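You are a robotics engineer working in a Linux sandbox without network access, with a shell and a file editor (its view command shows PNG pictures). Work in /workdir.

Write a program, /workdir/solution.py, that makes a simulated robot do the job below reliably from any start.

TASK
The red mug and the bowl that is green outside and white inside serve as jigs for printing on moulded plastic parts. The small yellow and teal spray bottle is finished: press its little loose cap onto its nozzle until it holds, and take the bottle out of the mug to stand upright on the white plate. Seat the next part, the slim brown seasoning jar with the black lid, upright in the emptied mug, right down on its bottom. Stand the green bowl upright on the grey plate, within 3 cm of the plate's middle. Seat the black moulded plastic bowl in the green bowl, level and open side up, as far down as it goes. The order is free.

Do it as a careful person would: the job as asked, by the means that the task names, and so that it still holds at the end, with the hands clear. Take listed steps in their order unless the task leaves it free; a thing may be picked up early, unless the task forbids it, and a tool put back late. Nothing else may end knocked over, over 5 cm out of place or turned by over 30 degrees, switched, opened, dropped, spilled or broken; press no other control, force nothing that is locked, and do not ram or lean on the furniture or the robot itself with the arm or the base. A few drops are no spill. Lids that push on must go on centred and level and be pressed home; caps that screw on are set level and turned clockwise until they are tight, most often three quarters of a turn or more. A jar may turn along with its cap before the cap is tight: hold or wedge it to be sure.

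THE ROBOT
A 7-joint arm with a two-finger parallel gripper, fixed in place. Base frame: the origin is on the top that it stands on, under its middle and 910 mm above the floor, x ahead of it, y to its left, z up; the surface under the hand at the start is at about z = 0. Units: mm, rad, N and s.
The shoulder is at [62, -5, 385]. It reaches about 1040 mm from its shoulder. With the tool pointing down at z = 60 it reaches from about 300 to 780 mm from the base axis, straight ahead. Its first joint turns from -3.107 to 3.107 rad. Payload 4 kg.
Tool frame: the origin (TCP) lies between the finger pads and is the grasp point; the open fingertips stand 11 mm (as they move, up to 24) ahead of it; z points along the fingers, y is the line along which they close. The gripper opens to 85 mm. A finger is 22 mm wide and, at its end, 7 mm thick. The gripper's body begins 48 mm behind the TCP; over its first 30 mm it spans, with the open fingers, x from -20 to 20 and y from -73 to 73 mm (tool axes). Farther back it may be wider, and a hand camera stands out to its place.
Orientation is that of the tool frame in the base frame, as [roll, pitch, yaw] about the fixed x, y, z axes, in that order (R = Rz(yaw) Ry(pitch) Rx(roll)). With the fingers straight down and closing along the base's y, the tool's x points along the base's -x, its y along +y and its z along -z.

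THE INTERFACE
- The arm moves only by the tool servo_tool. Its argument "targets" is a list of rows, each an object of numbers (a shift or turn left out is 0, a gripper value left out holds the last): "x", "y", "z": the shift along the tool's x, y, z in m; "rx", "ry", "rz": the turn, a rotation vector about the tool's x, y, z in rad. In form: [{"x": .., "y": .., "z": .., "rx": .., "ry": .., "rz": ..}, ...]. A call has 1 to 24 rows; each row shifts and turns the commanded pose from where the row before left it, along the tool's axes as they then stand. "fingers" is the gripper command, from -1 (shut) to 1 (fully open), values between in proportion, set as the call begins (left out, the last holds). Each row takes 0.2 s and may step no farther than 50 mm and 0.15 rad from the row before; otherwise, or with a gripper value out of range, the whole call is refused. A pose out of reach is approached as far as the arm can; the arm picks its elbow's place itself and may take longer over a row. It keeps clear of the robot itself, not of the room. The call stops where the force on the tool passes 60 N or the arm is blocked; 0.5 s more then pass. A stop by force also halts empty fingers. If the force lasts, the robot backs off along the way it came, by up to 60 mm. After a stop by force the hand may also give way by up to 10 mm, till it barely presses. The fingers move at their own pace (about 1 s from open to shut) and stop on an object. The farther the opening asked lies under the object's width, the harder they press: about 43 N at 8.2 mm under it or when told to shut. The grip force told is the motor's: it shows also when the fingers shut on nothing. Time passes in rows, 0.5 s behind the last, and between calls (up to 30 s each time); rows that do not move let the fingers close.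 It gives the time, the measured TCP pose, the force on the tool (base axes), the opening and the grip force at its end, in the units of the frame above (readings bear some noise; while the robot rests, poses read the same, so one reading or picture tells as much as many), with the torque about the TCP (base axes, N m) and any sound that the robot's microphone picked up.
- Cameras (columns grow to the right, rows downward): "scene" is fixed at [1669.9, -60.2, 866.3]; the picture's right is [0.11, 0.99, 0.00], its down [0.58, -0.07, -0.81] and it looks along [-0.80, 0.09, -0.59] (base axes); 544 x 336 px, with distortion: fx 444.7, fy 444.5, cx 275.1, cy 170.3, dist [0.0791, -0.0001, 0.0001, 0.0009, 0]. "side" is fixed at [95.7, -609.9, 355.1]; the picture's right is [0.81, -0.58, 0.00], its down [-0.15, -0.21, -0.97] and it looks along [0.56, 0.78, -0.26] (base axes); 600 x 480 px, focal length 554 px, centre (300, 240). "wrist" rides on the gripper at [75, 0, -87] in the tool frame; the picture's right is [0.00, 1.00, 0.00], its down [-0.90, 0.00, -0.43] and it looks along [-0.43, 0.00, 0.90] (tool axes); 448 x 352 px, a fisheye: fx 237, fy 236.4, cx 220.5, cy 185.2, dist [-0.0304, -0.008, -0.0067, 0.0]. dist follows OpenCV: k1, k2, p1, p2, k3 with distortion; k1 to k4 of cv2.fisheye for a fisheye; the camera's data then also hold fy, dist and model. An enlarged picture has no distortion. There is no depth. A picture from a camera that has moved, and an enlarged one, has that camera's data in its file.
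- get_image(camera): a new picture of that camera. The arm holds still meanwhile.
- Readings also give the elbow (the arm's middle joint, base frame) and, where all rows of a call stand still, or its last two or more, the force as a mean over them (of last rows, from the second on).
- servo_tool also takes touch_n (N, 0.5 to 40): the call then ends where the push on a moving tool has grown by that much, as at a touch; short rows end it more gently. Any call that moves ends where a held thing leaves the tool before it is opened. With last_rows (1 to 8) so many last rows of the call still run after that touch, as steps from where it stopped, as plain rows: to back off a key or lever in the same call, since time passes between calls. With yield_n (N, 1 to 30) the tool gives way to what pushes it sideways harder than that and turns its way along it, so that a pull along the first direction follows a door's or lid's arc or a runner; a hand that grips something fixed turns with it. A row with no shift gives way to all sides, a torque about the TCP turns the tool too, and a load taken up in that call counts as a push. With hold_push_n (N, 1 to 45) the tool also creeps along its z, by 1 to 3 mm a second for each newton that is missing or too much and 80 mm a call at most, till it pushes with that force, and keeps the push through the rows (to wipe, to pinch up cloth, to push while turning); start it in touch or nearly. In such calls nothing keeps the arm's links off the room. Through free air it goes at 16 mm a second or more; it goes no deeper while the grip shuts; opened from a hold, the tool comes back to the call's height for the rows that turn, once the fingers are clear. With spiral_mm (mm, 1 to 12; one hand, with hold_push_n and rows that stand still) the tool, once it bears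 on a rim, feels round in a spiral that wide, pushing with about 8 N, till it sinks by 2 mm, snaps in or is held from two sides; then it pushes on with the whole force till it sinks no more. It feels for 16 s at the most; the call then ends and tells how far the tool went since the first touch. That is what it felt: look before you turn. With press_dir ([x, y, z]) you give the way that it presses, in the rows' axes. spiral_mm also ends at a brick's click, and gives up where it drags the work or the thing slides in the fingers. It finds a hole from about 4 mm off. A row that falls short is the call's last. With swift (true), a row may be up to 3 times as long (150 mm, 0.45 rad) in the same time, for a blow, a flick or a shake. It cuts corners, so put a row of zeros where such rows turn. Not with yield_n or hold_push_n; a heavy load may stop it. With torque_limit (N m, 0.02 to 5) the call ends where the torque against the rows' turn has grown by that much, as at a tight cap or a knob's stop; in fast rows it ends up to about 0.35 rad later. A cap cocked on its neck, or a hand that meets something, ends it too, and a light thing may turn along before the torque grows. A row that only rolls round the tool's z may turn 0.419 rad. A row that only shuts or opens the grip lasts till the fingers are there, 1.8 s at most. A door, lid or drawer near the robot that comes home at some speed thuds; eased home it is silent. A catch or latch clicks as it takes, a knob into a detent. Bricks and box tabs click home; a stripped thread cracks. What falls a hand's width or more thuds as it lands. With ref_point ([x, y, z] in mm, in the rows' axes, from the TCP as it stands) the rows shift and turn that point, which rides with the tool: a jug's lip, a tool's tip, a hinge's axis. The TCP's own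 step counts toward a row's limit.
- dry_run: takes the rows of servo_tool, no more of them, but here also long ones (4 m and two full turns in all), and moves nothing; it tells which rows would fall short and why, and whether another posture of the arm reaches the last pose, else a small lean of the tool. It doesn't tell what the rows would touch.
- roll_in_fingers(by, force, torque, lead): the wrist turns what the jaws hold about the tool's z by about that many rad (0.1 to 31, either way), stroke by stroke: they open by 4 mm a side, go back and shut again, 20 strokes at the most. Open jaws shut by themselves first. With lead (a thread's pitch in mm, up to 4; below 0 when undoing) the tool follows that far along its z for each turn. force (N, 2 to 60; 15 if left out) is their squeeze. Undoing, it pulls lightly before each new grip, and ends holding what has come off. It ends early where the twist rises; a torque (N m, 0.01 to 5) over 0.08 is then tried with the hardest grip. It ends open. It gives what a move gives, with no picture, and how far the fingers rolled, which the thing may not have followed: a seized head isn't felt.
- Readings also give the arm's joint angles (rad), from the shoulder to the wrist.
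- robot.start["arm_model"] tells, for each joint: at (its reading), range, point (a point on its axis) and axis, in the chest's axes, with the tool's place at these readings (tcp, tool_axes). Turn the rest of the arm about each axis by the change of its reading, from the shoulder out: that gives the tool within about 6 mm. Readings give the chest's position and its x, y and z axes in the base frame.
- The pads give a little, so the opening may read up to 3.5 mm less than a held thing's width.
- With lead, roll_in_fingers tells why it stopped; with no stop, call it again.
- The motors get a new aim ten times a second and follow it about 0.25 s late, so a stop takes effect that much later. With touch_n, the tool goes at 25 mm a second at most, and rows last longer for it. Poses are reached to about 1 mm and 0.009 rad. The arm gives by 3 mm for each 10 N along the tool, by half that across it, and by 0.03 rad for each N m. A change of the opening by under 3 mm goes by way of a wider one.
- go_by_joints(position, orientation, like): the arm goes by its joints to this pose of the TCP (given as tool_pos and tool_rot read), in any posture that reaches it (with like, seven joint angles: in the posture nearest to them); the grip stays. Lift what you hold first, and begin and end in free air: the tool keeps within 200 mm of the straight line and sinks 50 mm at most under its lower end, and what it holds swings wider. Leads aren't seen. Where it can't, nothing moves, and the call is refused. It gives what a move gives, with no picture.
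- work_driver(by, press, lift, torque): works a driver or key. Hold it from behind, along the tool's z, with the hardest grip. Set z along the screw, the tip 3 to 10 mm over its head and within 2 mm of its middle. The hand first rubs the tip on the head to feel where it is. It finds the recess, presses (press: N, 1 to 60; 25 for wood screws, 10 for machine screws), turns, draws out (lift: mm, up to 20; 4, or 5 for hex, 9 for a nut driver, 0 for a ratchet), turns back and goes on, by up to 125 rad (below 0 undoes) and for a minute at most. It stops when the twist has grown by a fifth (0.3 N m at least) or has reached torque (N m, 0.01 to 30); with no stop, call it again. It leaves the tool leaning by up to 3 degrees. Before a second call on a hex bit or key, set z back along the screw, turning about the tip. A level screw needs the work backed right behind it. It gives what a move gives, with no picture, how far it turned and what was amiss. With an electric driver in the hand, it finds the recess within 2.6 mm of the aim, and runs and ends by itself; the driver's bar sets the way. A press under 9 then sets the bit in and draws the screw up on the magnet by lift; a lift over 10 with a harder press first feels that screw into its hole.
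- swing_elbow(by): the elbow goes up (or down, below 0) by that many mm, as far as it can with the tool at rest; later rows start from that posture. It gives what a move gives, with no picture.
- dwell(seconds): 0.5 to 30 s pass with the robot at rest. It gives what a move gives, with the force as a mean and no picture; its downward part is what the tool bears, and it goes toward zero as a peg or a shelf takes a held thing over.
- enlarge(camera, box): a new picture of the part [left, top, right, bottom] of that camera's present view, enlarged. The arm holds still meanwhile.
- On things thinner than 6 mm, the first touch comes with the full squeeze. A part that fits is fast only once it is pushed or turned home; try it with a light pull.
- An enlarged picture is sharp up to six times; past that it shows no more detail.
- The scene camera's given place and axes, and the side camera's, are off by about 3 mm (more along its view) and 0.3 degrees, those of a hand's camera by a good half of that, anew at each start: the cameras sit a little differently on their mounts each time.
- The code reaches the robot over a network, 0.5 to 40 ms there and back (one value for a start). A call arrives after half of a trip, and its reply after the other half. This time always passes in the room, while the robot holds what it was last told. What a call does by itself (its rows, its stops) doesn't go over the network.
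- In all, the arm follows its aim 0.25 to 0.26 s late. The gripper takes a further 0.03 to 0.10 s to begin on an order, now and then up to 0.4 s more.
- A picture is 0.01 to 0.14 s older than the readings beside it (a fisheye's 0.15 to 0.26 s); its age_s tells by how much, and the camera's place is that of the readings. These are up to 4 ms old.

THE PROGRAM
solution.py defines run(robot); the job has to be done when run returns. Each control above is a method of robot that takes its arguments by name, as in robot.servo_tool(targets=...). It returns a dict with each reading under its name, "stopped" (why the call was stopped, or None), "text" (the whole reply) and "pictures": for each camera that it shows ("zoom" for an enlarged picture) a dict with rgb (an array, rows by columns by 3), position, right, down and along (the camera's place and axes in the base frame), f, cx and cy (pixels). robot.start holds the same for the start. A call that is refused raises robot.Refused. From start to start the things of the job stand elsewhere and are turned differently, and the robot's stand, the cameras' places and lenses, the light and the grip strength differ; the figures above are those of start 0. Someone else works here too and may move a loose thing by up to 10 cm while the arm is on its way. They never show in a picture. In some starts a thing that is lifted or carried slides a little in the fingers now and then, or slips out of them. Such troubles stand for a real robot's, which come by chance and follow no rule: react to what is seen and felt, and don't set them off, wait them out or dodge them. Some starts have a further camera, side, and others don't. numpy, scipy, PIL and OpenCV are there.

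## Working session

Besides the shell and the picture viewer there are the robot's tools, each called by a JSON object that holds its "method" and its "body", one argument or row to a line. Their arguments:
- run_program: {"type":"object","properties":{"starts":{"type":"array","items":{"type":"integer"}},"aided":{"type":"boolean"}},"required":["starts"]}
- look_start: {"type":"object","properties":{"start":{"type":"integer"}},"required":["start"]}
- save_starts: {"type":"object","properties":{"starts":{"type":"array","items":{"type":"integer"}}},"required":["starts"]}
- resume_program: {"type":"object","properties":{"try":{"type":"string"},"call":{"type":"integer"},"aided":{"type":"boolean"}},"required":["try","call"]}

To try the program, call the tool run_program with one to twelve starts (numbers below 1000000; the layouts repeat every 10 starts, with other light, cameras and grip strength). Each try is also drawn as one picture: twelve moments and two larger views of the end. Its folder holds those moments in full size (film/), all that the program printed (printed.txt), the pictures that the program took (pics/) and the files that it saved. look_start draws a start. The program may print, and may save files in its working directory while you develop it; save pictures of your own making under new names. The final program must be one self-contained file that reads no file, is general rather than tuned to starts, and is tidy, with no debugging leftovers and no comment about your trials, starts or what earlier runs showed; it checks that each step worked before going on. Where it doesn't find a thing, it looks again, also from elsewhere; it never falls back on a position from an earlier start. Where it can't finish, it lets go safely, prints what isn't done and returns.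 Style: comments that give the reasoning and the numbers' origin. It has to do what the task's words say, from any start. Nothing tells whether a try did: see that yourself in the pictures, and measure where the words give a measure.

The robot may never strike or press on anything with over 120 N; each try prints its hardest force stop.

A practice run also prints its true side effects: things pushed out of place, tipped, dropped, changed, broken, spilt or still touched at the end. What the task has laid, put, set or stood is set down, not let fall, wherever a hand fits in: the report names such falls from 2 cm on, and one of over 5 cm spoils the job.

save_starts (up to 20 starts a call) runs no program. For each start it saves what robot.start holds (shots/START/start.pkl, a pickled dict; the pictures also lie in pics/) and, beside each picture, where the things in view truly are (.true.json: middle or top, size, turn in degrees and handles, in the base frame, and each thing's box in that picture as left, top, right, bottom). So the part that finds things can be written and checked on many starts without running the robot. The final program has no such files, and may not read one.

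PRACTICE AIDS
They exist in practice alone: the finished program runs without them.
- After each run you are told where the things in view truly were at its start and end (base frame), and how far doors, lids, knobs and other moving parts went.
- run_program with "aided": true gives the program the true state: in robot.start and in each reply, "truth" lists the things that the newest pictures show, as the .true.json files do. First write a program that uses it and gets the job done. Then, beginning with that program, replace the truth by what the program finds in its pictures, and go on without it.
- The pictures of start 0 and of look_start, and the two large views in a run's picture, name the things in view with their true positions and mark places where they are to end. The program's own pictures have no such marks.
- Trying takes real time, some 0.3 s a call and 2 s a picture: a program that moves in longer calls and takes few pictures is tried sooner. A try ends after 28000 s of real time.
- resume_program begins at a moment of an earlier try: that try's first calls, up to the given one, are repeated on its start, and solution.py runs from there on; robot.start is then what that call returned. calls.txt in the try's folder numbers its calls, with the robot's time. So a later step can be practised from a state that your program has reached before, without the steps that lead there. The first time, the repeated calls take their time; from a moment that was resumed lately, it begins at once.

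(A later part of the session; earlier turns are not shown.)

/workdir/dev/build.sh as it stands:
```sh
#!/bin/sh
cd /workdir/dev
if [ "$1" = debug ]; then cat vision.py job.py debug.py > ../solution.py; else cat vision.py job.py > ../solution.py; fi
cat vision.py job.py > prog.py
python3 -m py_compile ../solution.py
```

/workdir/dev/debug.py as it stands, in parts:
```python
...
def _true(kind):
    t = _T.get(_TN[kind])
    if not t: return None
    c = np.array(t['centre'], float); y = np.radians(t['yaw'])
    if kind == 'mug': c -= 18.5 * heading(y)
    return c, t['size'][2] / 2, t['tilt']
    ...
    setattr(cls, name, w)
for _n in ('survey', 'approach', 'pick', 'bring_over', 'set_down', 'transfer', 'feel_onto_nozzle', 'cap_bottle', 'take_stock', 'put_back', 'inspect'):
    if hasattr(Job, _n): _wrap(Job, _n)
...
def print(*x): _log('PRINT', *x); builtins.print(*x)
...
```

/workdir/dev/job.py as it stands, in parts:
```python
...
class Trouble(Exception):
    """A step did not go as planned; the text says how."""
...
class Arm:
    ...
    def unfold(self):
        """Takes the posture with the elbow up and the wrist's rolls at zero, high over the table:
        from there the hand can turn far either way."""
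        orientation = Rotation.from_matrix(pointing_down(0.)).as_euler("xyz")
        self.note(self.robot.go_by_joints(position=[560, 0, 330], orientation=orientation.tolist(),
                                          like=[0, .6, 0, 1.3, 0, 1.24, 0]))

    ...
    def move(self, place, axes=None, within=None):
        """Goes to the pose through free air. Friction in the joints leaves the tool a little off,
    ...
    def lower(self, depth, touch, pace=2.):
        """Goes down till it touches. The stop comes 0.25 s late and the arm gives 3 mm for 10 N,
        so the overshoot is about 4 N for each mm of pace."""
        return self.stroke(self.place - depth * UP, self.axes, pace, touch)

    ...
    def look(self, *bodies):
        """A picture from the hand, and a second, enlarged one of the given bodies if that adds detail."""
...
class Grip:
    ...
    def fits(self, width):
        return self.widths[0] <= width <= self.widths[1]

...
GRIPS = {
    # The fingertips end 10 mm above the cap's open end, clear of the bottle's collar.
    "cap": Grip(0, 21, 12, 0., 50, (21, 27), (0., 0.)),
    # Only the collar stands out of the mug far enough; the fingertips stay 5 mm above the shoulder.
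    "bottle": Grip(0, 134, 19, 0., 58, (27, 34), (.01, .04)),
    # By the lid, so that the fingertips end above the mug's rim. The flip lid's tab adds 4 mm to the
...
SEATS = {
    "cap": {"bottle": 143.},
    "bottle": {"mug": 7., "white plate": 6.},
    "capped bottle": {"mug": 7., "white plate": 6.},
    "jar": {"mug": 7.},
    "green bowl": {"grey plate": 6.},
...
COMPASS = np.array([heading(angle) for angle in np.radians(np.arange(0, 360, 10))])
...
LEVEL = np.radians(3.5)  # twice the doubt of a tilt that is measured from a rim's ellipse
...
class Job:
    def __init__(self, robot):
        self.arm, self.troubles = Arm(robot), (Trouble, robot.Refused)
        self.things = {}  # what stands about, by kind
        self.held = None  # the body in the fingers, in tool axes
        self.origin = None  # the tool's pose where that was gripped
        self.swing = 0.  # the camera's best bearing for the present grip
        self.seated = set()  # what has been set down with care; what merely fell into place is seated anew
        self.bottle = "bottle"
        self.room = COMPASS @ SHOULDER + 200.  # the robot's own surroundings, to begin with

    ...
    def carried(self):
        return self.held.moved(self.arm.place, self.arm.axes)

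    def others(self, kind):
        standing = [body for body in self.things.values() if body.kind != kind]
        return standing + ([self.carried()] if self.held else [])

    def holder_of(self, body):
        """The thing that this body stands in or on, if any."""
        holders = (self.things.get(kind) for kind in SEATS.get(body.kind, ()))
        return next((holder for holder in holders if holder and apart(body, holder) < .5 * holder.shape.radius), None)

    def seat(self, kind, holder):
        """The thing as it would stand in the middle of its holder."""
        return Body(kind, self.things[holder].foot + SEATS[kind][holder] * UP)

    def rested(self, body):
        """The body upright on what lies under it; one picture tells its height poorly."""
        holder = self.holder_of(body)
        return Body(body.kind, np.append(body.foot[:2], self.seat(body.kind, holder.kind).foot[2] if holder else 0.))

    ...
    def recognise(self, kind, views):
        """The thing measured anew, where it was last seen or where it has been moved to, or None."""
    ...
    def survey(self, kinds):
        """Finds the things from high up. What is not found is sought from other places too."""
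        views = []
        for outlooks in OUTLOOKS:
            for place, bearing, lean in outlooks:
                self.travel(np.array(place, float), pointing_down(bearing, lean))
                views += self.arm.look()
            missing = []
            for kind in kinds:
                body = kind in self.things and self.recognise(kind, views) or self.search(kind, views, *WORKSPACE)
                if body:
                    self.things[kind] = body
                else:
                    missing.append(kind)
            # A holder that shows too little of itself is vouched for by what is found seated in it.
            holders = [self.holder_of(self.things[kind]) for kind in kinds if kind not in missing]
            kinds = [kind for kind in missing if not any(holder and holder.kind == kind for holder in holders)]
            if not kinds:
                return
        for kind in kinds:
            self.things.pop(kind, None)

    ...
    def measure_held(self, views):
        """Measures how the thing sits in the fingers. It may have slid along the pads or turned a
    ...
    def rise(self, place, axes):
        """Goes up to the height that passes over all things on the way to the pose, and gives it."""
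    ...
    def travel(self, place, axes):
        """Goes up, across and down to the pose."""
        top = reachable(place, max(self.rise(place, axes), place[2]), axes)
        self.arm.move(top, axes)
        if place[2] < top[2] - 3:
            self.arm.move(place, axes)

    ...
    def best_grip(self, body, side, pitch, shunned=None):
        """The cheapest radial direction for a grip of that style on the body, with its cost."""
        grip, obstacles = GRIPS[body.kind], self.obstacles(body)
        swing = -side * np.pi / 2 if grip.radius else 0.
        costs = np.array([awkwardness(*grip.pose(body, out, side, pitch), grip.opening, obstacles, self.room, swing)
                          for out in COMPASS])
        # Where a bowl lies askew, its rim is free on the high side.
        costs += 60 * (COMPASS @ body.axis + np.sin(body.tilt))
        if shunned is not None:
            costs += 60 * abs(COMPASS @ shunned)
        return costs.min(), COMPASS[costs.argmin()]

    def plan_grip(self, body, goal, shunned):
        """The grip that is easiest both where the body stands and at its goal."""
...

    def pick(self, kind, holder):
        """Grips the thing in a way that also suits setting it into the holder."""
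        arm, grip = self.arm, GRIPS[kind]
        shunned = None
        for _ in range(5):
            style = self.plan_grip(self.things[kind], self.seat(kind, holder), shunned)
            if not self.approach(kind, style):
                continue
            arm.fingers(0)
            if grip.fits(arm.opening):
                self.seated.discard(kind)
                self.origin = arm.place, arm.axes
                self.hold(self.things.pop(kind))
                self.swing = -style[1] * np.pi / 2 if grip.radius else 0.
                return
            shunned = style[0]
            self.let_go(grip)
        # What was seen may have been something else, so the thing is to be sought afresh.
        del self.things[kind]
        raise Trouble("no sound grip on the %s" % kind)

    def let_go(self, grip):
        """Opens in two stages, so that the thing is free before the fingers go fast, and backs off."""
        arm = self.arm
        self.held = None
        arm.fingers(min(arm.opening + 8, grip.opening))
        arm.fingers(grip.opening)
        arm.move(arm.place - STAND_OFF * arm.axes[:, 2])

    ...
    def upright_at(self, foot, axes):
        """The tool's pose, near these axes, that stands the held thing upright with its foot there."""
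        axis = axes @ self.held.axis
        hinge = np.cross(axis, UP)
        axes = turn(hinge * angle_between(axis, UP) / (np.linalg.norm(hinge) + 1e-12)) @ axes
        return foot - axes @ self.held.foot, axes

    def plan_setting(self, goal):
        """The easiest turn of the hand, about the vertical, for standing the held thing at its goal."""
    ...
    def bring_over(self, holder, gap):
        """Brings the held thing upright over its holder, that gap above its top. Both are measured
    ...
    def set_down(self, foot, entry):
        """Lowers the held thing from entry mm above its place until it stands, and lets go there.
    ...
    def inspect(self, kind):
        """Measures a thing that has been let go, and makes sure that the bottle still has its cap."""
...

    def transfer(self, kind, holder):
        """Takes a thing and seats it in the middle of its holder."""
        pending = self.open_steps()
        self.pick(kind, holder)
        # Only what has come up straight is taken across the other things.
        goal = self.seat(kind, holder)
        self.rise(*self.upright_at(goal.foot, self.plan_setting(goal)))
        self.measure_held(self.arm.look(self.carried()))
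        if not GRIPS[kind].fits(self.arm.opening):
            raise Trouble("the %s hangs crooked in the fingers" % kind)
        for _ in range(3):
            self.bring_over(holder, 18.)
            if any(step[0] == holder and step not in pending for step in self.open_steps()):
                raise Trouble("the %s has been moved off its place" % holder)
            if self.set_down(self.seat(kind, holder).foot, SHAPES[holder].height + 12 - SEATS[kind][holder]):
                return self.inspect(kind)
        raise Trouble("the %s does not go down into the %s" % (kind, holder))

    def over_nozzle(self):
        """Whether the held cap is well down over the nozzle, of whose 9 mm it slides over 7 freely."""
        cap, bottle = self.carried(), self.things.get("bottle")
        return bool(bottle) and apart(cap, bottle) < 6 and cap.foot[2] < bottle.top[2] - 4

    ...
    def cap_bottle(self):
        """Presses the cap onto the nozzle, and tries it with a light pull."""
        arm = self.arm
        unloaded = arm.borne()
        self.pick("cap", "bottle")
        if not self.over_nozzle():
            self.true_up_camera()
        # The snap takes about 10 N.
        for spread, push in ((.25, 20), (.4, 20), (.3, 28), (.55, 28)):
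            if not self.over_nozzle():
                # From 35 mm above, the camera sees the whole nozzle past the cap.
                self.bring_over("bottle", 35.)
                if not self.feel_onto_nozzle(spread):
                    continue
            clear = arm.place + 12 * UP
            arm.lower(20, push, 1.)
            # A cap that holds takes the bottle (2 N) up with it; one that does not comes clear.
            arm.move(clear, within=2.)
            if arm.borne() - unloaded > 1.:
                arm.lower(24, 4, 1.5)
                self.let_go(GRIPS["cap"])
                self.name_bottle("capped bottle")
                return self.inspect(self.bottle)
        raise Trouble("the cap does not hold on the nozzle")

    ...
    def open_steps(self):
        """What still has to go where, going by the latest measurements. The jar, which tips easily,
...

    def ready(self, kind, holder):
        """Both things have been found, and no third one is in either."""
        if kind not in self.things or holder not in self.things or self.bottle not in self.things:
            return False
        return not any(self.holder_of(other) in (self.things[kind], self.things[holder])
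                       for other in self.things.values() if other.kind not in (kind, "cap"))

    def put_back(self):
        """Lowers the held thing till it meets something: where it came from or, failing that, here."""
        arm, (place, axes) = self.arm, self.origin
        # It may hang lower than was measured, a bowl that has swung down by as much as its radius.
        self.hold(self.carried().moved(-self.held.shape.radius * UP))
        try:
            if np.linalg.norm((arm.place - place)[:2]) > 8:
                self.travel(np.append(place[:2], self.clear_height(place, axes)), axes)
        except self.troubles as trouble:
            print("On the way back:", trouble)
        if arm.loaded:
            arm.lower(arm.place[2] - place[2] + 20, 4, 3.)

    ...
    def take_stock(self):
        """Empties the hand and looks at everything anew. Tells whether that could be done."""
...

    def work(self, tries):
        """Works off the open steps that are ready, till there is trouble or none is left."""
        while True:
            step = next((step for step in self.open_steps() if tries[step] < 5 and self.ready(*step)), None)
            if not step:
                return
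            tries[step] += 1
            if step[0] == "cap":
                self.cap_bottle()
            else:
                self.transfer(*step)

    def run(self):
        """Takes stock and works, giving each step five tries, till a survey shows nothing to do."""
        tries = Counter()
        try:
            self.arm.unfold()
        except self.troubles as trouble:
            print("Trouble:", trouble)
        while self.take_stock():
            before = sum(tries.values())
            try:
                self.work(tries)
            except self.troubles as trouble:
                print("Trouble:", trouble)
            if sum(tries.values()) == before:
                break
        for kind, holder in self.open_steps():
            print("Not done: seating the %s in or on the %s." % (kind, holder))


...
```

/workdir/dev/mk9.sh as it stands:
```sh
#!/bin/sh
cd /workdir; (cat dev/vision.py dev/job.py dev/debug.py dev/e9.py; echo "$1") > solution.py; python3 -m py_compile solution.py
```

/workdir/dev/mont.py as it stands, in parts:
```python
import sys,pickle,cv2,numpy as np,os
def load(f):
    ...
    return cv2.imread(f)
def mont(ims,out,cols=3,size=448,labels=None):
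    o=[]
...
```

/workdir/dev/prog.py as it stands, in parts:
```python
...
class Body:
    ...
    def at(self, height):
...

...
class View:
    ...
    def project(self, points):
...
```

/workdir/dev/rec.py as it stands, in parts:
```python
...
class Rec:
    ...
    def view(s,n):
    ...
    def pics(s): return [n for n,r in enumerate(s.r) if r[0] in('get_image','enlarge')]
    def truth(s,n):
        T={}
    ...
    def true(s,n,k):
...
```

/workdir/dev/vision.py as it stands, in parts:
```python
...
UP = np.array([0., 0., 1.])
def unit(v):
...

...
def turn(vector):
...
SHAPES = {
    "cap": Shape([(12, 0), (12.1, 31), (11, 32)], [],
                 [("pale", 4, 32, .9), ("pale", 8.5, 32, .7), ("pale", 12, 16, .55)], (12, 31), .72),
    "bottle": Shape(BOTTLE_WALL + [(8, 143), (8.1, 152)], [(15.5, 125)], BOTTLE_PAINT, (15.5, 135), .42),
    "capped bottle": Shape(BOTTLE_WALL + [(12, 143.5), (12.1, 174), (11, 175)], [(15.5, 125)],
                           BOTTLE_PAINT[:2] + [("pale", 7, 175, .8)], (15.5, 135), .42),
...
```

View /workdir/dev/sheet.png

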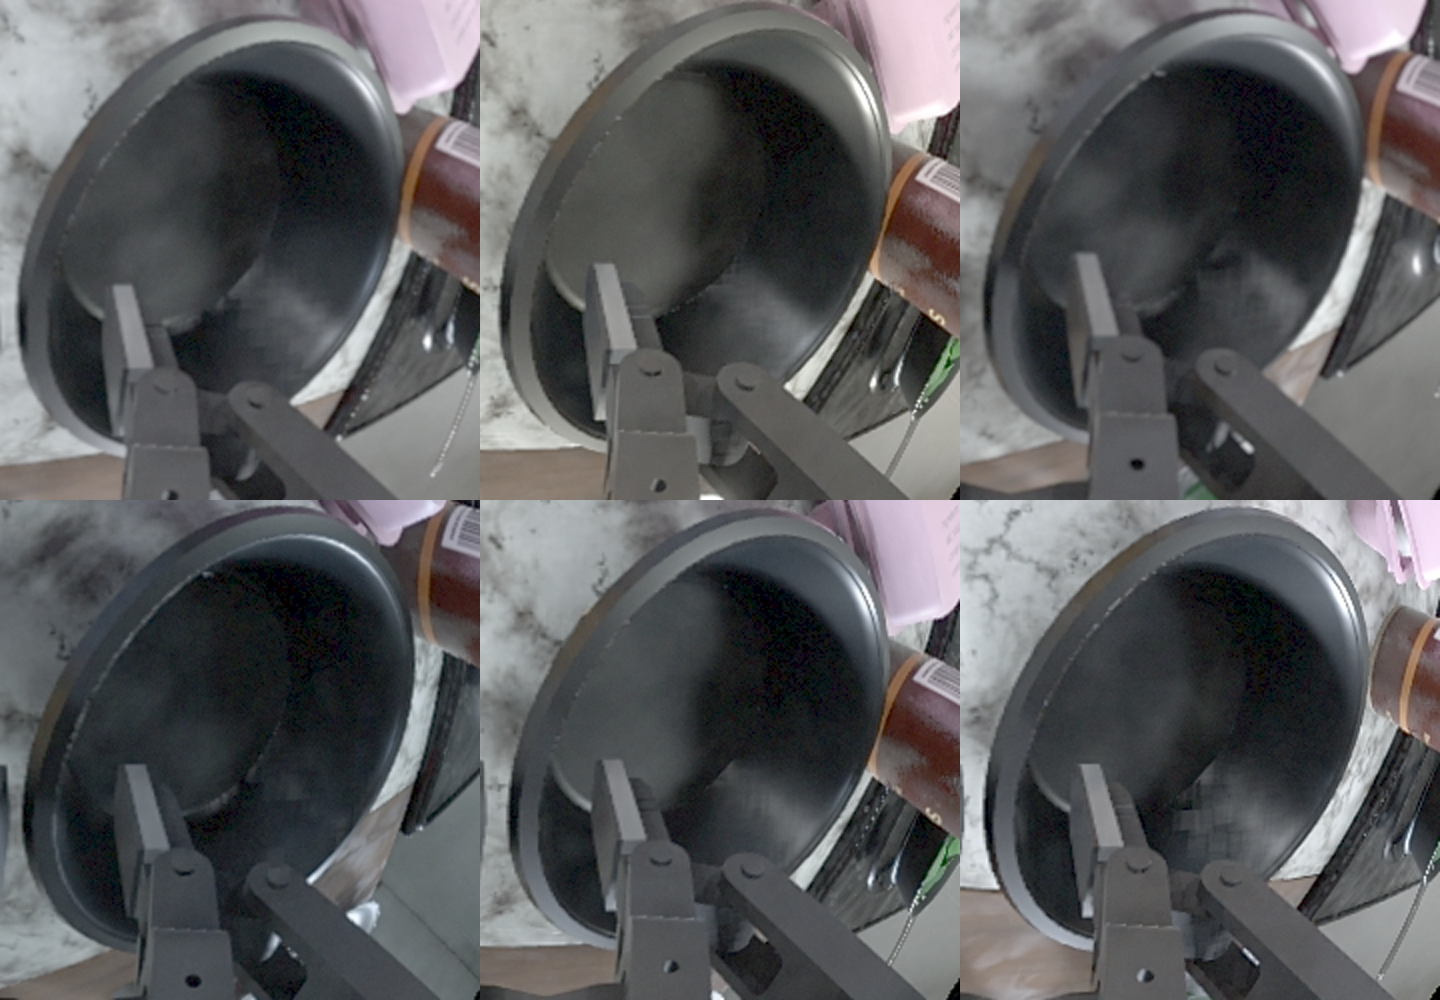

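```bash
cd /workdir; cp dev/job.py dev/job_v5.py; python3 - <<'E'
p='dev/job.py'
s=open(p).read()
def rep(a,b):
    global s
    assert s.count(a)==1,a
    s=s.replace(a,b)
rep('''        self.things = {}  # what stands about, by kind
''','''        self.things = {}  # what stands about, by kind
        self.homes = {}  # each thing as it was first found
        self.tries = Counter()  # by step
''')
rep('''                    self.things[kind] = body
                else:
''','''                    self.things[kind] = body
                    self.homes.setdefault(kind, body)
                else:
''')
rep('''        # Where a bowl lies askew, its rim is free on the high side.
        costs += 60 * (COMPASS @ body.axis + np.sin(body.tilt))
''','''        if body.tilt > LEVEL:
            # Where a bowl lies askew, its rim is free on the high side.
            costs += 25 * (1 + COMPASS @ body.axis / np.sin(body.tilt))
''')
rep('''    def pick(self, kind, holder):
        """Grips the thing in a way that also suits setting it into the holder."""
        arm, grip = self.arm, GRIPS[kind]
        shunned = None
        for _ in range(5):
            style = self.plan_grip(self.things[kind], self.seat(kind, holder), shunned)
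''','''    def pick(self, goal):
        """Grips a thing in a way that also suits setting it down as the goal shows it."""
        arm, kind, grip = self.arm, goal.kind, GRIPS[goal.kind]
        shunned = None
        for _ in range(5):
            style = self.plan_grip(self.things[kind], goal, shunned)
''')
i=s.index('    def transfer(self'); j=s.index('    def over_nozzle')
s=s[:i]+'''    def take_up(self, goal):
        """Grips and lifts a thing. Only what has come up straight is taken across the others."""
        self.pick(goal)
        self.rise(*self.upright_at(goal.foot, self.plan_setting(goal)))
        self.measure_held(self.arm.look(self.carried()))
        if not GRIPS[goal.kind].fits(self.arm.opening):
            raise Trouble("the %s hangs crooked in the fingers" % goal.kind)

    def transfer(self, kind, holder):
        """Takes a thing and seats it in the middle of its holder."""
        self.take_up(self.seat(kind, holder))
        for _ in range(3):
            self.bring_over(holder, 18.)
            if any(step[0] == holder for step in self.due_steps()):
                return self.set_aside()
            if self.set_down(self.seat(kind, holder).foot, SHAPES[holder].height + 12 - SEATS[kind][holder]):
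                return self.inspect(kind)
        raise Trouble("the %s does not go down into the %s" % (kind, holder))

    def set_aside(self):
        """Stands the held thing where it was first found, so that its holder can be put in place.
        The last 80 mm are felt, in case something has been moved there."""
        home = self.homes[self.held.kind]
        self.travel(*self.upright_at(home.foot + 80 * UP, self.plan_setting(home)))
        self.measure_held(self.arm.look(self.carried()))
        if not self.set_down(home.foot, 80.):
            raise Trouble("the %s does not go down in its old place" % home.kind)
        self.inspect(home.kind)

'''+s[j:]
rep('self.pick("cap", "bottle")','self.pick(self.seat("cap", "bottle"))')
i=s.index('    def ready(self'); j=s.index('    def put_back')
s=s[:i]+'''    def content(self, kind):
        """What stands in or on a thing, if anything. A cap on the nozzle does not count."""
        return next((body.kind for body in self.things.values()
                     if body.kind != "cap" and self.holder_of(body) is self.things[kind]), None)

    def due_steps(self):
        """The open steps, of five tries each, whose things have been found and whose holder is free."""
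        return [(kind, holder) for kind, holder in self.open_steps()
                if self.tries[kind, holder] < 5 and {kind, holder, self.bottle} <= set(self.things)
                and self.content(holder) in (None, kind)]

'''+s[j:]
i=s.index('    def work(self'); j=s.index('        for kind, holder in self.open_steps():\n            print')
s=s[:i]+'''    def work(self):
        """Works off the steps that are due, till there is trouble or none is left."""
        while self.due_steps():
            kind, holder = self.due_steps()[0]
            self.tries[kind, holder] += 1
            if kind == "cap":
                self.cap_bottle()
            elif self.content(kind):
                self.take_up(self.homes[self.content(kind)])
                self.set_aside()
            else:
                self.transfer(kind, holder)

    def run(self):
        """Takes stock and works, till a survey shows nothing more that can be done."""
        try:
            self.arm.unfold()
        except self.troubles as trouble:
            print("Trouble:", trouble)
        while self.take_stock() and self.due_steps():
            try:
                self.work()
            except self.troubles as trouble:
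                print("Trouble:", trouble)
'''+s[j:]
open(p,'w').write(s)
E
sed -i "s/'put_back', 'inspect'/'put_back', 'inspect', 'set_aside'/" dev/debug.py
cat > dev/x5.py <<'E'


def _x(*a):
    with open('exp.txt', 'a') as f: builtins.print(*a, file=f)
_K = [0]
_set = Job.set_down
def _sd(self, foot, entry):
    arm, kind = self.arm, self.held.kind
    if kind != 'black bowl' or foot[2] < 20: return _set(self, foot, entry)
    mode = 'ACDE'[(_K[0] + _K[1]) % 4]; _K[0] += 1
    place, axes = self.upright_at(foot + entry * UP, arm.axes)
    out = unit((place - foot) * [1, 1, 0])
    if mode == 'D':
        axes = turn(-.025 * np.cross(UP, out)) @ axes; place = foot + entry * UP - axes @ self.held.foot
    arm.move(place, axes, within=1.)
    arm.lower(entry - 12, 4, 5.)
    arm.look(); t0 = _true(kind)[2]
    arm.lower(28, 2.5 if mode == 'E' else 4, 1. if mode == 'E' else 1.5)
    if mode in 'CE': arm.move(arm.place + 2.5 * UP)
    v = arm.look(); t1 = _true(kind)[2]; dz = (_true(kind)[0] - _true('green bowl')[0])[2]
    keep = self.held; self.measure_held(v); seen = np.degrees(self.carried().tilt); self.held = keep
    self.things[kind] = self.rested(self.carried()); self.seated.add(kind)
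    self.let_go(GRIPS[kind])
    v = arm.look(self.things[kind]); b = self.recognise(kind, v)
    _x(mode, 'above', t0, 'touch', t1, 'seen %.1f' % seen, 'dz', dz, 'free', _true(kind)[2], 'seen %.1f' % np.degrees(b.tilt), 'green off %.0f' % np.linalg.norm((_true('green bowl')[0] - foot)[:2]))
    return True
Job.set_down = _sd
def _work(self):
    if 'green bowl' not in self.seated: self.transfer('green bowl', 'grey plate')
    while _K[0] < 8:
        self.tries['x'] += 1
        if self.tries['x'] > 14: _K[0] = 99; return
        if _K[0] in (3, 6) and self.content('green bowl'):
            self.take_up(self.homes['black bowl']); self.set_aside()
        self.transfer('black bowl', 'green bowl')
Job.work = _work
Job.due_steps = lambda self: [('x', 'x')] * (_K[0] < 8 and self.tries['x'] < 15)
_run = run
def run(robot):
    _K[:] = [0, int(abs(robot.start['pictures']['wrist']['f']) * 10) % 4]; _run(robot)
E
dev/build.sh; cat dev/vision.py dev/job.py dev/debug.py dev/x5.py > solution.py; python3 -m py_compile solution.py
```

```text
(no output)
```

{"method": "run_program", "body": {
  "starts": [212,213,208,201,214,207,205,209],
  "aided": true
}}

```text
start 212: the program ran to its end; ended at 481 s after 460 calls; force stops 0; side effects: none; picture: runs/030_start212/film.png
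truly, at the start (base frame, mm): throat spray bottle middle [730.0, -20.0, 83.0], turned 0.0 degrees; small serving plate middle [335.0, -17.0, 13.0], turned -172.0 degrees; seasoning jar middle [604.0, 231.0, 63.0], turned -104.0 degrees; mug middle [730.0, -38.0, 48.0], turned -90.0 degrees; cereal bowl middle [900.0, 200.0, 34.0], turned 0.0 degrees; side plate middle [890.0, 10.0, 10.0], turned 0.0 degrees; black plastic bowl middle [762.0, 307.0, 30.0], turned 0.0 degrees
truly, at the end (base frame, mm): throat spray bottle middle [730.0, -20.0, 83.0], turned 0.0 degrees; small serving plate middle [335.0, -17.0, 13.0], turned -172.0 degrees; seasoning jar middle [604.0, 231.0, 63.0], turned -104.0 degrees; mug middle [730.0, -38.0, 48.0], turned -90.0 degrees; cereal bowl middle [890.0, 23.0, 40.0], turned -47.0 degrees; side plate middle [890.0, 10.0, 10.0], turned 0.0 degrees; black plastic bowl middle [890.0, 23.0, 64.0], turned -64.0 degrees; seasoning jar flip lid middle [604.0, 231.0, 130.0], turned to -0.0 degrees (shut 0.0, open 150.0); lid middle [720.0, 100.0, 16.0], turned 0.0 degrees; spinach leaf middle [328.0, 246.0, 9.0], turned 21.0 degrees; clear salad tub middle [360.0, 317.0, 43.0], turned 95.0 degrees; spinach leaf middle [390.0, 313.0, 8.0], turned 90.0 degrees
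truly, parts that move: seasoning jar flip lid turns from 0 (shut) to 150 (open) degrees: -0 at the start, -0 to -0 on the way, -0 at the end; salt canister spout turns from 0 (shut) to 60 (open) degrees: -0 at the start, -0 to -0 on the way, -0 at the end; egg carton lid turns from 0 (shut) to 165 (open) degrees: 6.9 at the start, 6.9 to 6.9 on the way, 6.9 at the end
Not done: seating the cap in or on the bottle.
Not done: seating the bottle in or on the white plate.
Not done: seating the jar in or on the mug.

start 213: the program ran to its end; ended at 503 s after 461 calls; force stops 0; side effects: none; picture: runs/030_start213/film.png
truly, at the start (base frame, mm): throat spray bottle middle [680.0, -70.0, 83.0], turned 0.0 degrees; small serving plate middle [475.0, -20.0, 13.0], turned -91.0 degrees; seasoning jar middle [542.0, 189.0, 63.0], turned -143.0 degrees; mug middle [680.0, -88.0, 48.0], turned -90.0 degrees; cereal bowl middle [850.0, 150.0, 34.0], turned 0.0 degrees; side plate middle [849.0, -79.0, 10.0], turned 90.0 degrees; black plastic bowl middle [712.0, 257.0, 30.0], turned 0.0 degrees; seasoning jar flip lid middle [542.0, 189.0, 130.0], turned to -0.0 degrees (shut 0.0, open 150.0); lid middle [670.0, 50.0, 16.0], turned 0.0 degrees
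truly, at the end (base frame, mm): throat spray bottle middle [680.0, -70.0, 83.0], turned 0.0 degrees; small serving plate middle [475.0, -20.0, 13.0], turned -91.0 degrees; seasoning jar middle [542.0, 189.0, 63.0], turned -143.0 degrees; mug middle [680.0, -88.0, 48.0], turned -90.0 degrees; cereal bowl middle [876.0, -80.0, 40.0], turned -61.0 degrees; side plate middle [849.0, -79.0, 10.0], turned 90.0 degrees; black plastic bowl middle [876.0, -80.0, 64.0], turned -60.0 degrees; seasoning jar flip lid middle [542.0, 189.0, 130.0], turned to -0.0 degrees (shut 0.0, open 150.0); lid middle [670.0, 50.0, 16.0], turned 0.0 degrees; spinach leaf middle [340.0, 263.0, 8.0], turned 90.0 degrees; clear salad tub middle [310.0, 267.0, 43.0], turned 95.0 degrees; bag of shredded cheese middle [494.0, 388.0, 54.0]; spinach leaf middle [278.0, 196.0, 9.0], turned 21.0 degrees; crumpled clear bag middle [628.0, 387.0, 41.0]
truly, parts that move: seasoning jar flip lid turns from 0 (shut) to 150 (open) degrees: -0 at the start, -0 to -0 on the way, -0 at the end; salt canister spout turns from 0 (shut) to 60 (open) degrees: -0 at the start, -0 to -0 on the way, -0 at the end; egg carton lid turns from 0 (shut) to 165 (open) degrees: 6.9 at the start, 6.9 to 6.9 on the way, 6.9 at the end
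Trouble: the arm fell short
Not done: seating the cap in or on the bottle.
Not done: seating the bottle in or on the white plate.
Not done: seating the jar in or on the mug.
Not done: seating the green bowl in or on the grey plate.

start 208: the program ran to its end; ended at 476 s after 460 calls; force stops 0; side effects: none; picture: runs/030_start208/film.png
truly, at the start (base frame, mm): throat spray bottle middle [680.0, -20.0, 83.0], turned 0.0 degrees; small serving plate middle [510.0, 10.0, 13.0], turned 0.0 degrees; seasoning jar middle [531.0, 176.0, 63.0], turned 128.0 degrees; mug middle [680.0, -38.0, 48.0], turned -90.0 degrees; cereal bowl middle [850.0, 200.0, 34.0], turned 0.0 degrees; side plate middle [840.0, 10.0, 10.0], turned 0.0 degrees; black plastic bowl middle [712.0, 307.0, 30.0], turned 0.0 degrees; seasoning jar flip lid middle [531.0, 176.0, 130.0], turned to -0.0 degrees (shut 0.0, open 150.0); bag of shredded cheese middle [494.0, 438.0, 54.0]; clear salad tub middle [310.0, 317.0, 43.0], turned 95.0 degrees; spinach leaf middle [340.0, 313.0, 8.0], turned 90.0 degrees; spinach leaf middle [278.0, 246.0, 9.0], turned 21.0 degrees; crumpled clear bag middle [628.0, 437.0, 41.0]; spinach leaf middle [288.0, 398.0, 9.0], turned 160.0 degrees
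truly, at the end (base frame, mm): throat spray bottle middle [680.0, -20.0, 83.0], turned 0.0 degrees; small serving plate middle [510.0, 10.0, 13.0], turned 0.0 degrees; seasoning jar middle [531.0, 176.0, 63.0], turned 128.0 degrees; mug middle [680.0, -38.0, 48.0], turned -90.0 degrees; cereal bowl middle [855.0, 11.0, 40.0], turned -54.0 degrees; side plate middle [840.0, 10.0, 10.0], turned 0.0 degrees; black plastic bowl middle [855.0, 12.0, 64.0], turned -68.0 degrees; seasoning jar flip lid middle [531.0, 176.0, 130.0], turned to -0.0 degrees (shut 0.0, open 150.0); lid middle [670.0, 100.0, 16.0], turned 0.0 degrees; spinach leaf middle [278.0, 246.0, 9.0], turned 21.0 degrees; spinach leaf middle [340.0, 313.0, 8.0], turned 90.0 degrees; clear salad tub middle [310.0, 317.0, 43.0], turned 95.0 degrees
truly, parts that move: seasoning jar flip lid turns from 0 (shut) to 150 (open) degrees: -0 at the start, -0 to -0 on the way, -0 at the end; salt canister spout turns from 0 (shut) to 60 (open) degrees: -0 at the start, -0 to -0 on the way, -0 at the end; egg carton lid turns from 0 (shut) to 165 (open) degrees: 6.9 at the start, 6.9 to 6.9 on the way, 6.9 at the end
Not done: seating the cap in or on the bottle.
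Not done: seating the bottle in or on the white plate.
Not done: seating the jar in or on the mug.

start 201: the program ran to its end; ended at 475 s after 465 calls; force stops 0; side effects: none; picture: runs/030_start201/film.png
truly, at the start (base frame, mm): throat spray bottle middle [680.0, -20.0, 83.0], turned 0.0 degrees; small serving plate middle [499.0, -11.0, 13.0], turned -99.0 degrees; seasoning jar middle [528.0, 200.0, 63.0], turned -132.0 degrees; mug middle [680.0, -38.0, 48.0], turned -90.0 degrees; cereal bowl middle [850.0, 200.0, 34.0], turned 0.0 degrees; side plate middle [840.0, 10.0, 10.0], turned 0.0 degrees; black plastic bowl middle [712.0, 307.0, 30.0], turned 0.0 degrees; seasoning jar flip lid middle [528.0, 200.0, 130.0], turned to -0.0 degrees (shut 0.0, open 150.0)
truly, at the end (base frame, mm): throat spray bottle middle [680.0, -20.0, 83.0], turned 0.0 degrees; small serving plate middle [499.0, -11.0, 13.0], turned -99.0 degrees; seasoning jar middle [528.0, 200.0, 63.0], turned -132.0 degrees; mug middle [680.0, -38.0, 48.0], turned -90.0 degrees; cereal bowl middle [832.0, 14.0, 40.0], turned -49.0 degrees; side plate middle [840.0, 10.0, 10.0], turned 0.0 degrees; black plastic bowl middle [831.0, 14.0, 64.0], turned -35.0 degrees; seasoning jar flip lid middle [528.0, 200.0, 130.0], turned to -0.0 degrees (shut 0.0, open 150.0); lid middle [670.0, 100.0, 16.0], turned 0.0 degrees; spinach leaf middle [278.0, 246.0, 9.0], turned 21.0 degrees; spinach leaf middle [340.0, 313.0, 8.0], turned 90.0 degrees; clear salad tub middle [310.0, 317.0, 43.0], turned 95.0 degrees
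truly, parts that move: seasoning jar flip lid turns from 0 (shut) to 150 (open) degrees: -0 at the start, -0 to -0 on the way, -0 at the end; salt canister spout turns from 0 (shut) to 60 (open) degrees: -0 at the start, -0 to -0 on the way, -0 at the end; egg carton lid turns from 0 (shut) to 165 (open) degrees: 6.9 at the start, 6.9 to 6.9 on the way, 6.9 at the end
Not done: seating the cap in or on the bottle.
Not done: seating the bottle in or on the white plate.
Not done: seating the jar in or on the mug.

start 214: the program ran to its end; ended at 512 s after 501 calls; force stops 0; side effects: none; picture: runs/030_start214/film.png
truly, at the start (base frame, mm): throat spray bottle middle [630.0, -20.0, 83.0], turned 0.0 degrees; small serving plate middle [452.0, -18.0, 13.0], turned -180.0 degrees; seasoning jar middle [500.0, 175.0, 63.0], turned -167.0 degrees; mug middle [630.0, -38.0, 48.0], turned -90.0 degrees; cereal bowl middle [800.0, 200.0, 34.0], turned 0.0 degrees; side plate middle [790.0, 10.0, 10.0], turned 0.0 degrees; black plastic bowl middle [662.0, 307.0, 30.0], turned 0.0 degrees; seasoning jar flip lid middle [500.0, 175.0, 130.0], turned to -0.0 degrees (shut 0.0, open 150.0)
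truly, at the end (base frame, mm): throat spray bottle middle [630.0, -20.0, 83.0], turned 0.0 degrees; small serving plate middle [452.0, -18.0, 13.0], turned -180.0 degrees; seasoning jar middle [498.0, 170.0, 63.0], turned -170.0 degrees; mug middle [630.0, -38.0, 48.0], turned -90.0 degrees; cereal bowl middle [794.0, 19.0, 40.0], turned -51.0 degrees; side plate middle [790.0, 10.0, 10.0], turned 0.0 degrees; black plastic bowl middle [795.0, 19.0, 64.0], turned -120.0 degrees; seasoning jar flip lid middle [498.0, 170.0, 130.0], turned to -0.0 degrees (shut 0.0, open 150.0); lid middle [620.0, 100.0, 16.0], turned 0.0 degrees; salt canister spout middle [830.0, 329.0, 137.0], turned to -0.0 degrees (shut 0.0, open 60.0)
truly, parts that move: seasoning jar flip lid turns from 0 (shut) to 150 (open) degrees: -0 at the start, -0 to -0 on the way, -0 at the end; salt canister spout turns from 0 (shut) to 60 (open) degrees: -0 at the start, -0 to -0 on the way, -0 at the end; egg carton lid turns from 0 (shut) to 165 (open) degrees: 6.9 at the start, 6.9 to 6.9 on the way, 6.9 at the end
Trouble: the thing left the fingers
Not done: seating the cap in or on the bottle.
Not done: seating the bottle in or on the white plate.
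Not done: seating the jar in or on the mug.

start 207: the program ran to its end; ended at 158 s after 117 calls; force stops 0; side effects: egg bowl tipped; picture: runs/030_start207/film.png
truly, at the start (base frame, mm): throat spray bottle middle [680.0, -20.0, 83.0], turned 0.0 degrees; small serving plate middle [442.0, 39.0, 13.0], turned 92.0 degrees; seasoning jar middle [536.0, 235.0, 63.0], turned -150.0 degrees; mug middle [680.0, -38.0, 48.0], turned -90.0 degrees; cereal bowl middle [850.0, 200.0, 34.0], turned 0.0 degrees; side plate middle [840.0, 10.0, 10.0], turned 0.0 degrees; black plastic bowl middle [712.0, 307.0, 30.0], turned 0.0 degrees; seasoning jar flip lid middle [536.0, 235.0, 130.0], turned to -0.0 degrees (shut 0.0, open 150.0); clear salad tub middle [310.0, 317.0, 43.0], turned 95.0 degrees; bag of shredded cheese middle [494.0, 438.0, 54.0]; spinach leaf middle [340.0, 313.0, 8.0], turned 90.0 degrees; spinach leaf middle [278.0, 246.0, 9.0], turned 21.0 degrees; spinach leaf middle [288.0, 398.0, 9.0], turned 160.0 degrees; crumpled clear bag middle [628.0, 437.0, 41.0]
truly, at the end (base frame, mm): throat spray bottle middle [680.0, -20.0, 83.0], turned 0.0 degrees; small serving plate middle [442.0, 39.0, 13.0], turned 92.0 degrees; seasoning jar middle [536.0, 235.0, 63.0], turned -150.0 degrees; mug middle [680.0, -38.0, 48.0], turned -90.0 degrees; cereal bowl middle [845.0, 10.0, 40.0], turned -50.0 degrees; side plate middle [840.0, 10.0, 10.0], turned 0.0 degrees; black plastic bowl middle [834.0, 19.0, 80.0], turned -30.0 degrees; seasoning jar flip lid middle [536.0, 235.0, 130.0], turned to -0.0 degrees (shut 0.0, open 150.0); lid middle [670.0, 100.0, 16.0], turned 0.0 degrees; spinach leaf middle [278.0,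 246.0, 9.0], turned 21.0 degrees
truly, parts that move: seasoning jar flip lid turns from 0 (shut) to 150 (open) degrees: -0 at the start, -0 to -0 on the way, -0 at the end; salt canister spout turns from 0 (shut) to 60 (open) degrees: -0 at the start, -0 to -0 on the way, -0 at the end; egg carton lid turns from 0 (shut) to 165 (open) degrees: 6.9 at the start, 6.9 to 6.9 on the way, 6.9 at the end
Trouble: the thing left the fingers
EXC solution.py", line 1077, in transfer
    self.take_up(self.seat(kind, holder))
                 ~~~~~~~~~^^^^^^^^^^^^^^
  File "solution.py", line 709, in seat
    return Body(kind, self.things[holder].foot + SEATS[kind][holder] * UP)
                      ~~~~~~~~~~~^^^^^^^^
KeyError: 'green bowl'

start 205: the program ran to its end; ended at 486 s after 467 calls; force stops 0; side effects: none; picture: runs/030_start205/film.png
truly, at the start (base frame, mm): throat spray bottle middle [680.0, -20.0, 83.0], turned 0.0 degrees; small serving plate middle [409.0, 10.0, 13.0], turned 73.0 degrees; seasoning jar middle [503.0, 263.0, 63.0], turned -59.0 degrees; mug middle [680.0, -38.0, 48.0], turned -90.0 degrees; cereal bowl middle [850.0, 200.0, 34.0], turned 0.0 degrees; side plate middle [840.0, 10.0, 10.0], turned 0.0 degrees; black plastic bowl middle [712.0, 307.0, 30.0], turned 0.0 degrees; seasoning jar flip lid middle [503.0, 263.0, 130.0], turned to -0.0 degrees (shut 0.0, open 150.0); lid middle [670.0, 100.0, 16.0], turned 0.0 degrees
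truly, at the end (base frame, mm): throat spray bottle middle [680.0, -20.0, 83.0], turned 0.0 degrees; small serving plate middle [409.0, 10.0, 13.0], turned 73.0 degrees; seasoning jar middle [503.0, 263.0, 63.0], turned -59.0 degrees; mug middle [680.0, -38.0, 48.0], turned -90.0 degrees; cereal bowl middle [863.0, 4.0, 40.0], turned -50.0 degrees; side plate middle [840.0, 10.0, 10.0], turned 0.0 degrees; black plastic bowl middle [863.0, 4.0, 64.0], turned -73.0 degrees; seasoning jar flip lid middle [503.0, 263.0, 130.0], turned to -0.0 degrees (shut 0.0, open 150.0); lid middle [670.0, 100.0, 16.0], turned 0.0 degrees; spinach leaf middle [278.0, 246.0, 9.0], turned 21.0 degrees; spinach leaf middle [340.0, 313.0, 8.0], turned 90.0 degrees; clear salad tub middle [310.0, 317.0, 43.0], turned 95.0 degrees
truly, parts that move: seasoning jar flip lid turns from 0 (shut) to 150 (open) degrees: -0 at the start, -0 to -0 on the way, -0 at the end; salt canister spout turns from 0 (shut) to 60 (open) degrees: -0 at the start, -0 to -0 on the way, -0 at the end; egg carton lid turns from 0 (shut) to 165 (open) degrees: 6.9 at the start, 6.9 to 6.9 on the way, 6.9 at the end
Not done: seating the cap in or on the bottle.
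Not done: seating the bottle in or on the white plate.
Not done: seating the jar in or on the mug.
Not done: seating the green bowl in or on the grey plate.

start 209: the program ran to its end; ended at 502 s after 474 calls; force stops 0; side effects: none; picture: runs/030_start209/film.png
truly, at the start (base frame, mm): throat spray bottle middle [730.0, -20.0, 83.0], turned 0.0 degrees; small serving plate middle [494.0, 1.0, 13.0], turned -177.0 degrees; seasoning jar middle [544.0, 177.0, 63.0], turned 126.0 degrees; mug middle [730.0, -38.0, 48.0], turned -90.0 degrees; cereal bowl middle [900.0, 200.0, 34.0], turned 0.0 degrees; side plate middle [890.0, 10.0, 10.0], turned 0.0 degrees; black plastic bowl middle [719.0, 253.0, 30.0], turned 4.0 degrees; clear salad tub middle [360.0, 317.0, 43.0], turned 95.0 degrees; spinach leaf middle [338.0, 398.0, 9.0], turned 160.0 degrees; spinach leaf middle [390.0, 313.0, 8.0], turned 90.0 degrees; short pepper oil bottle middle [369.0, 606.0, 126.0], turned 50.0 degrees; seasoning jar flip lid middle [544.0, 177.0, 130.0], turned to -0.0 degrees (shut 0.0, open 150.0); bag of shredded cheese middle [544.0, 438.0, 54.0]; spinach leaf middle [328.0, 246.0, 9.0], turned 21.0 degrees; tall pepper oil bottle middle [354.0, 686.0, 173.0], turned 50.0 degrees; wide herb oil bottle middle [489.0, 659.0, 129.0], turned 50.0 degrees
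truly, at the end (base frame, mm): throat spray bottle middle [730.0, -20.0, 83.0], turned 0.0 degrees; small serving plate middle [494.0, 1.0, 13.0], turned -177.0 degrees; seasoning jar middle [544.0, 177.0, 63.0], turned 126.0 degrees; mug middle [730.0, -38.0, 48.0], turned -90.0 degrees; cereal bowl middle [892.0, 8.0, 40.0], turned -62.0 degrees; side plate middle [890.0, 10.0, 10.0], turned 0.0 degrees; black plastic bowl middle [892.0, 8.0, 64.0], turned -37.0 degrees; seasoning jar flip lid middle [544.0, 177.0, 130.0], turned to -0.0 degrees (shut 0.0, open 150.0); lid middle [720.0, 100.0, 16.0], turned 0.0 degrees; spinach leaf middle [328.0, 246.0, 9.0], turned 21.0 degrees; clear salad tub middle [360.0, 317.0, 43.0], turned 95.0 degrees; spinach leaf middle [390.0, 313.0, 8.0], turned 90.0 degrees
truly, parts that move: seasoning jar flip lid turns from 0 (shut) to 150 (open) degrees: -0 at the start, -0 to -0 on the way, -0 at the end; salt canister spout turns from 0 (shut) to 60 (open) degrees: -0 at the start, -0 to -0 on the way, -0 at the end
Not done: seating the cap in or on the bottle.
Not done: seating the bottle in or on the white plate.
Not done: seating the jar in or on the mug.
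```

```bash
cd /workdir
python3 - <<'E'
import glob,collections,numpy as np
D=collections.defaultdict(list)
for f in glob.glob('runs/030*/exp.txt'):
    for l in open(f):
        w=l.split(); D[w[0]].append([float(w[i]) for i in (2,4,6,8,10,12,15)])
for k in sorted(D):
    a=np.array(D[k]); print(k,len(a),'mean above/touch/seen/dz/free/seen/off',a.mean(0).round(1),'free',sorted(a[:,4].astype(int).tolist()),'seen touch',np.sort(a[:,2])[-4:], 'seen free',np.sort(a[:,5])[-3:])
E
grep -n -B9 "fell short" runs/030_start213/log.txt | head -12 | cut -c1-150; grep -E "SLID|MOVED|RAISES|search|recognise '(gre|bla)" runs/030_start207/log.txt | tail -16 | cut -c1-170
```

```text
A 14 mean above/touch/seen/dz/free/seen/off [ 0.6  1.6  1.5 24.   1.4  0.   2.1] free [0, 0, 0, 1, 1, 1, 1, 2, 2, 2, 2, 2, 2, 3] seen touch [1.9 2.2 2.6 3. ] seen free [0. 0. 0.]
C 14 mean above/touch/seen/dz/free/seen/off [ 0.5  1.6  1.3 25.3  1.1  0.   2.1] free [0, 0, 1, 1, 1, 1, 1, 1, 1, 1, 1, 2, 2, 3] seen touch [1.6 2.  2.2 2.2] seen free [0. 0. 0.]
D 15 mean above/touch/seen/dz/free/seen/off [ 1.6  1.   1.4 24.   1.1  0.   2.3] free [0, 0, 0, 1, 1, 1, 1, 1, 1, 1, 1, 2, 2, 2, 2] seen touch [2.  2.1 2.1 2.9] seen free [0. 0. 0.]
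E 14 mean above/touch/seen/dz/free/seen/off [ 0.8  1.1  0.9 26.   1.2  0.   2.4] free [0, 1, 1, 1, 1, 1, 1, 1, 1, 1, 2, 2, 2, 2] seen touch [1.1 1.4 2.2 2.2] seen free [0. 0. 0.]
214-164   recognise 'black bowl' -> <black bowl [864.1 -79.3  34.5] tilt 0.0 sc 0.93 ERR [ 2.1 -0.3  0. ] ttilt 0>
215-164   inspect 'black bowl'
216-167       measure <black bowl [862.8 -78.7  34.5] tilt 0.0 sc 0.00 ERR [0.8 0.3 0. ] ttilt 0> -> <black bowl [864.3 -79.3  34.5] tilt 0.0 sc 0.93 
217-167     recognise 'black bowl' -> <black bowl [864.3 -79.3  34.5] tilt 0.0 sc 0.93 ERR [ 2.3 -0.3  0. ] ttilt 0>
218-167 pick <black bowl [715.3 258.4   0. ] tilt 0.0 sc 0.89 ERR [-146.7  337.4  -34.5] ttilt 0>
219-167   plan_grip <black bowl [864.3 -79.3  34.5] tilt 0.0 sc 0.93 ERR [ 2.3 -0.3  0. ] ttilt 0> <black bowl [715.3 258.4   0. ] tilt 0.0 sc 0.89 ER
220-167   approach 'black bowl'
221-168     . servo 2  [789.3 -15.4 215.4] F [0.2, 0.3, -0.4] T [-0.05, -0.04, -0.05] w 30.2  
222-169     . servo 19  [784.7 -57.3 214.7] F [-0.2, -0.5, 0.6] T [0.03, 0.03, 0.02] w 30.2  
223:169   approach RAISES Trouble('the arm fell short')
224:169 pick RAISES Trouble('the arm fell short')
225:169 PRINT Trouble: the arm fell short
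 81   recognise 'black bowl' -> <black bowl [844.    6.4  34.5] tilt 0.0 sc 0.91 ERR [ 1.  -2.6  0. ] ttilt 1>
 84     recognise 'black bowl' -> <black bowl [844.    6.4  34.5] tilt 0.0 sc 0.91 ERR [ 1.  -2.6  0. ] ttilt 1>
 89       recognise 'black bowl' -> <black bowl [843.9   6.9  34.5] tilt 0.0 sc 0.89 ERR [ 0.9 -2.1  0. ] ttilt 1>
 92       recognise 'black bowl' -> <black bowl [843.9   6.4  34.5] tilt 0.0 sc 0.87 ERR [ 0.9 -2.6  0. ] ttilt 1>
 99 transfer RAISES Trouble('the thing left the fingers')
108     recognise 'grey plate' -> <grey plate [839.8   9.    0. ] tilt 0.0 sc 0.71 ERR [-0.2 -1.   0. ] ttilt 0>
108       search 'green bowl' array([845.8,   8.8,   6. ]) np.float64(125.0) -> None
108     recognise 'green bowl' -> None
108     search 'green bowl' np.float64(460.0) -> None
108     search 'black bowl' np.float64(460.0) -> None
108       search 'jar' array([536.1, 232.9,   0. ]) np.float64(125.0) -> <jar [536.1 232.9   0. ] tilt 0.0 sc 0.63 ERR [ 0.1 -2.1  0. ] ttilt 0>
117       search 'green bowl' array([844.8,   7.6,   6. ]) np.float64(125.0) -> None
117     recognise 'green bowl' -> None
117     search 'green bowl' np.float64(460.0) -> None
117     search 'black bowl' np.float64(460.0) -> None
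117 transfer RAISES KeyError('green bowl')
```

```bash
cd /workdir/dev; python3 - <<'E'
from rec import *
R=Rec('030_start207'); ns=[n for n in R.pics() if n>99]; print(ns, R.truth(200)['black plastic bowl'])
ims=[]
for n in ns:
    v=R.view(n); b=R.true(n,'green bowl'); c=v.project(b.at(50)[None])[0].astype(int); im=(255*(v.camera['rgb'][...,::-1]/255)**.7).astype(np.uint8)
    im=np.pad(im,((90,90),(90,90),(0,0))); ims.append(im[c[1]:c[1]+180,c[0]:c[0]+180])
mont(ims,'sheet.png',3,360,[str(n) for n in ns])
E
```

```text
[105, 108, 111, 114, 117] {'name': 'black plastic bowl', 'centre': [834.0, 19.0, 80.0], 'size': [152.0, 148.0, 59.0], 'yaw': -30.0, 'tilt': 39, 'foot_top_z': [4.0, 157.0]}Traceback (most recent call last):
  File "<stdin>", line 7, in <module>
  File "/workdir/dev/mont.py", line 8, in mont
    s=size/max(im.shape[:2]); im=cv2.resize(im,None,fx=s,fy=s,interpolation=cv2.INTER_AREA if s<1 else cv2.INTER_CUBIC)
                                 ~~~~~~~~~~^^^^^^^^^^^^^^^^^^^^^^^^^^^^^^^^^^^^^^^^^^^^^^^^^^^^^^^^^^^^^^^^^^^^^^^^^^^^
cv2.error: OpenCV(4.12.0) /io/opencv/modules/imgproc/src/resize.cpp:4208: error: (-215:Assertion failed) !ssize.empty() in function 'resize'
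```

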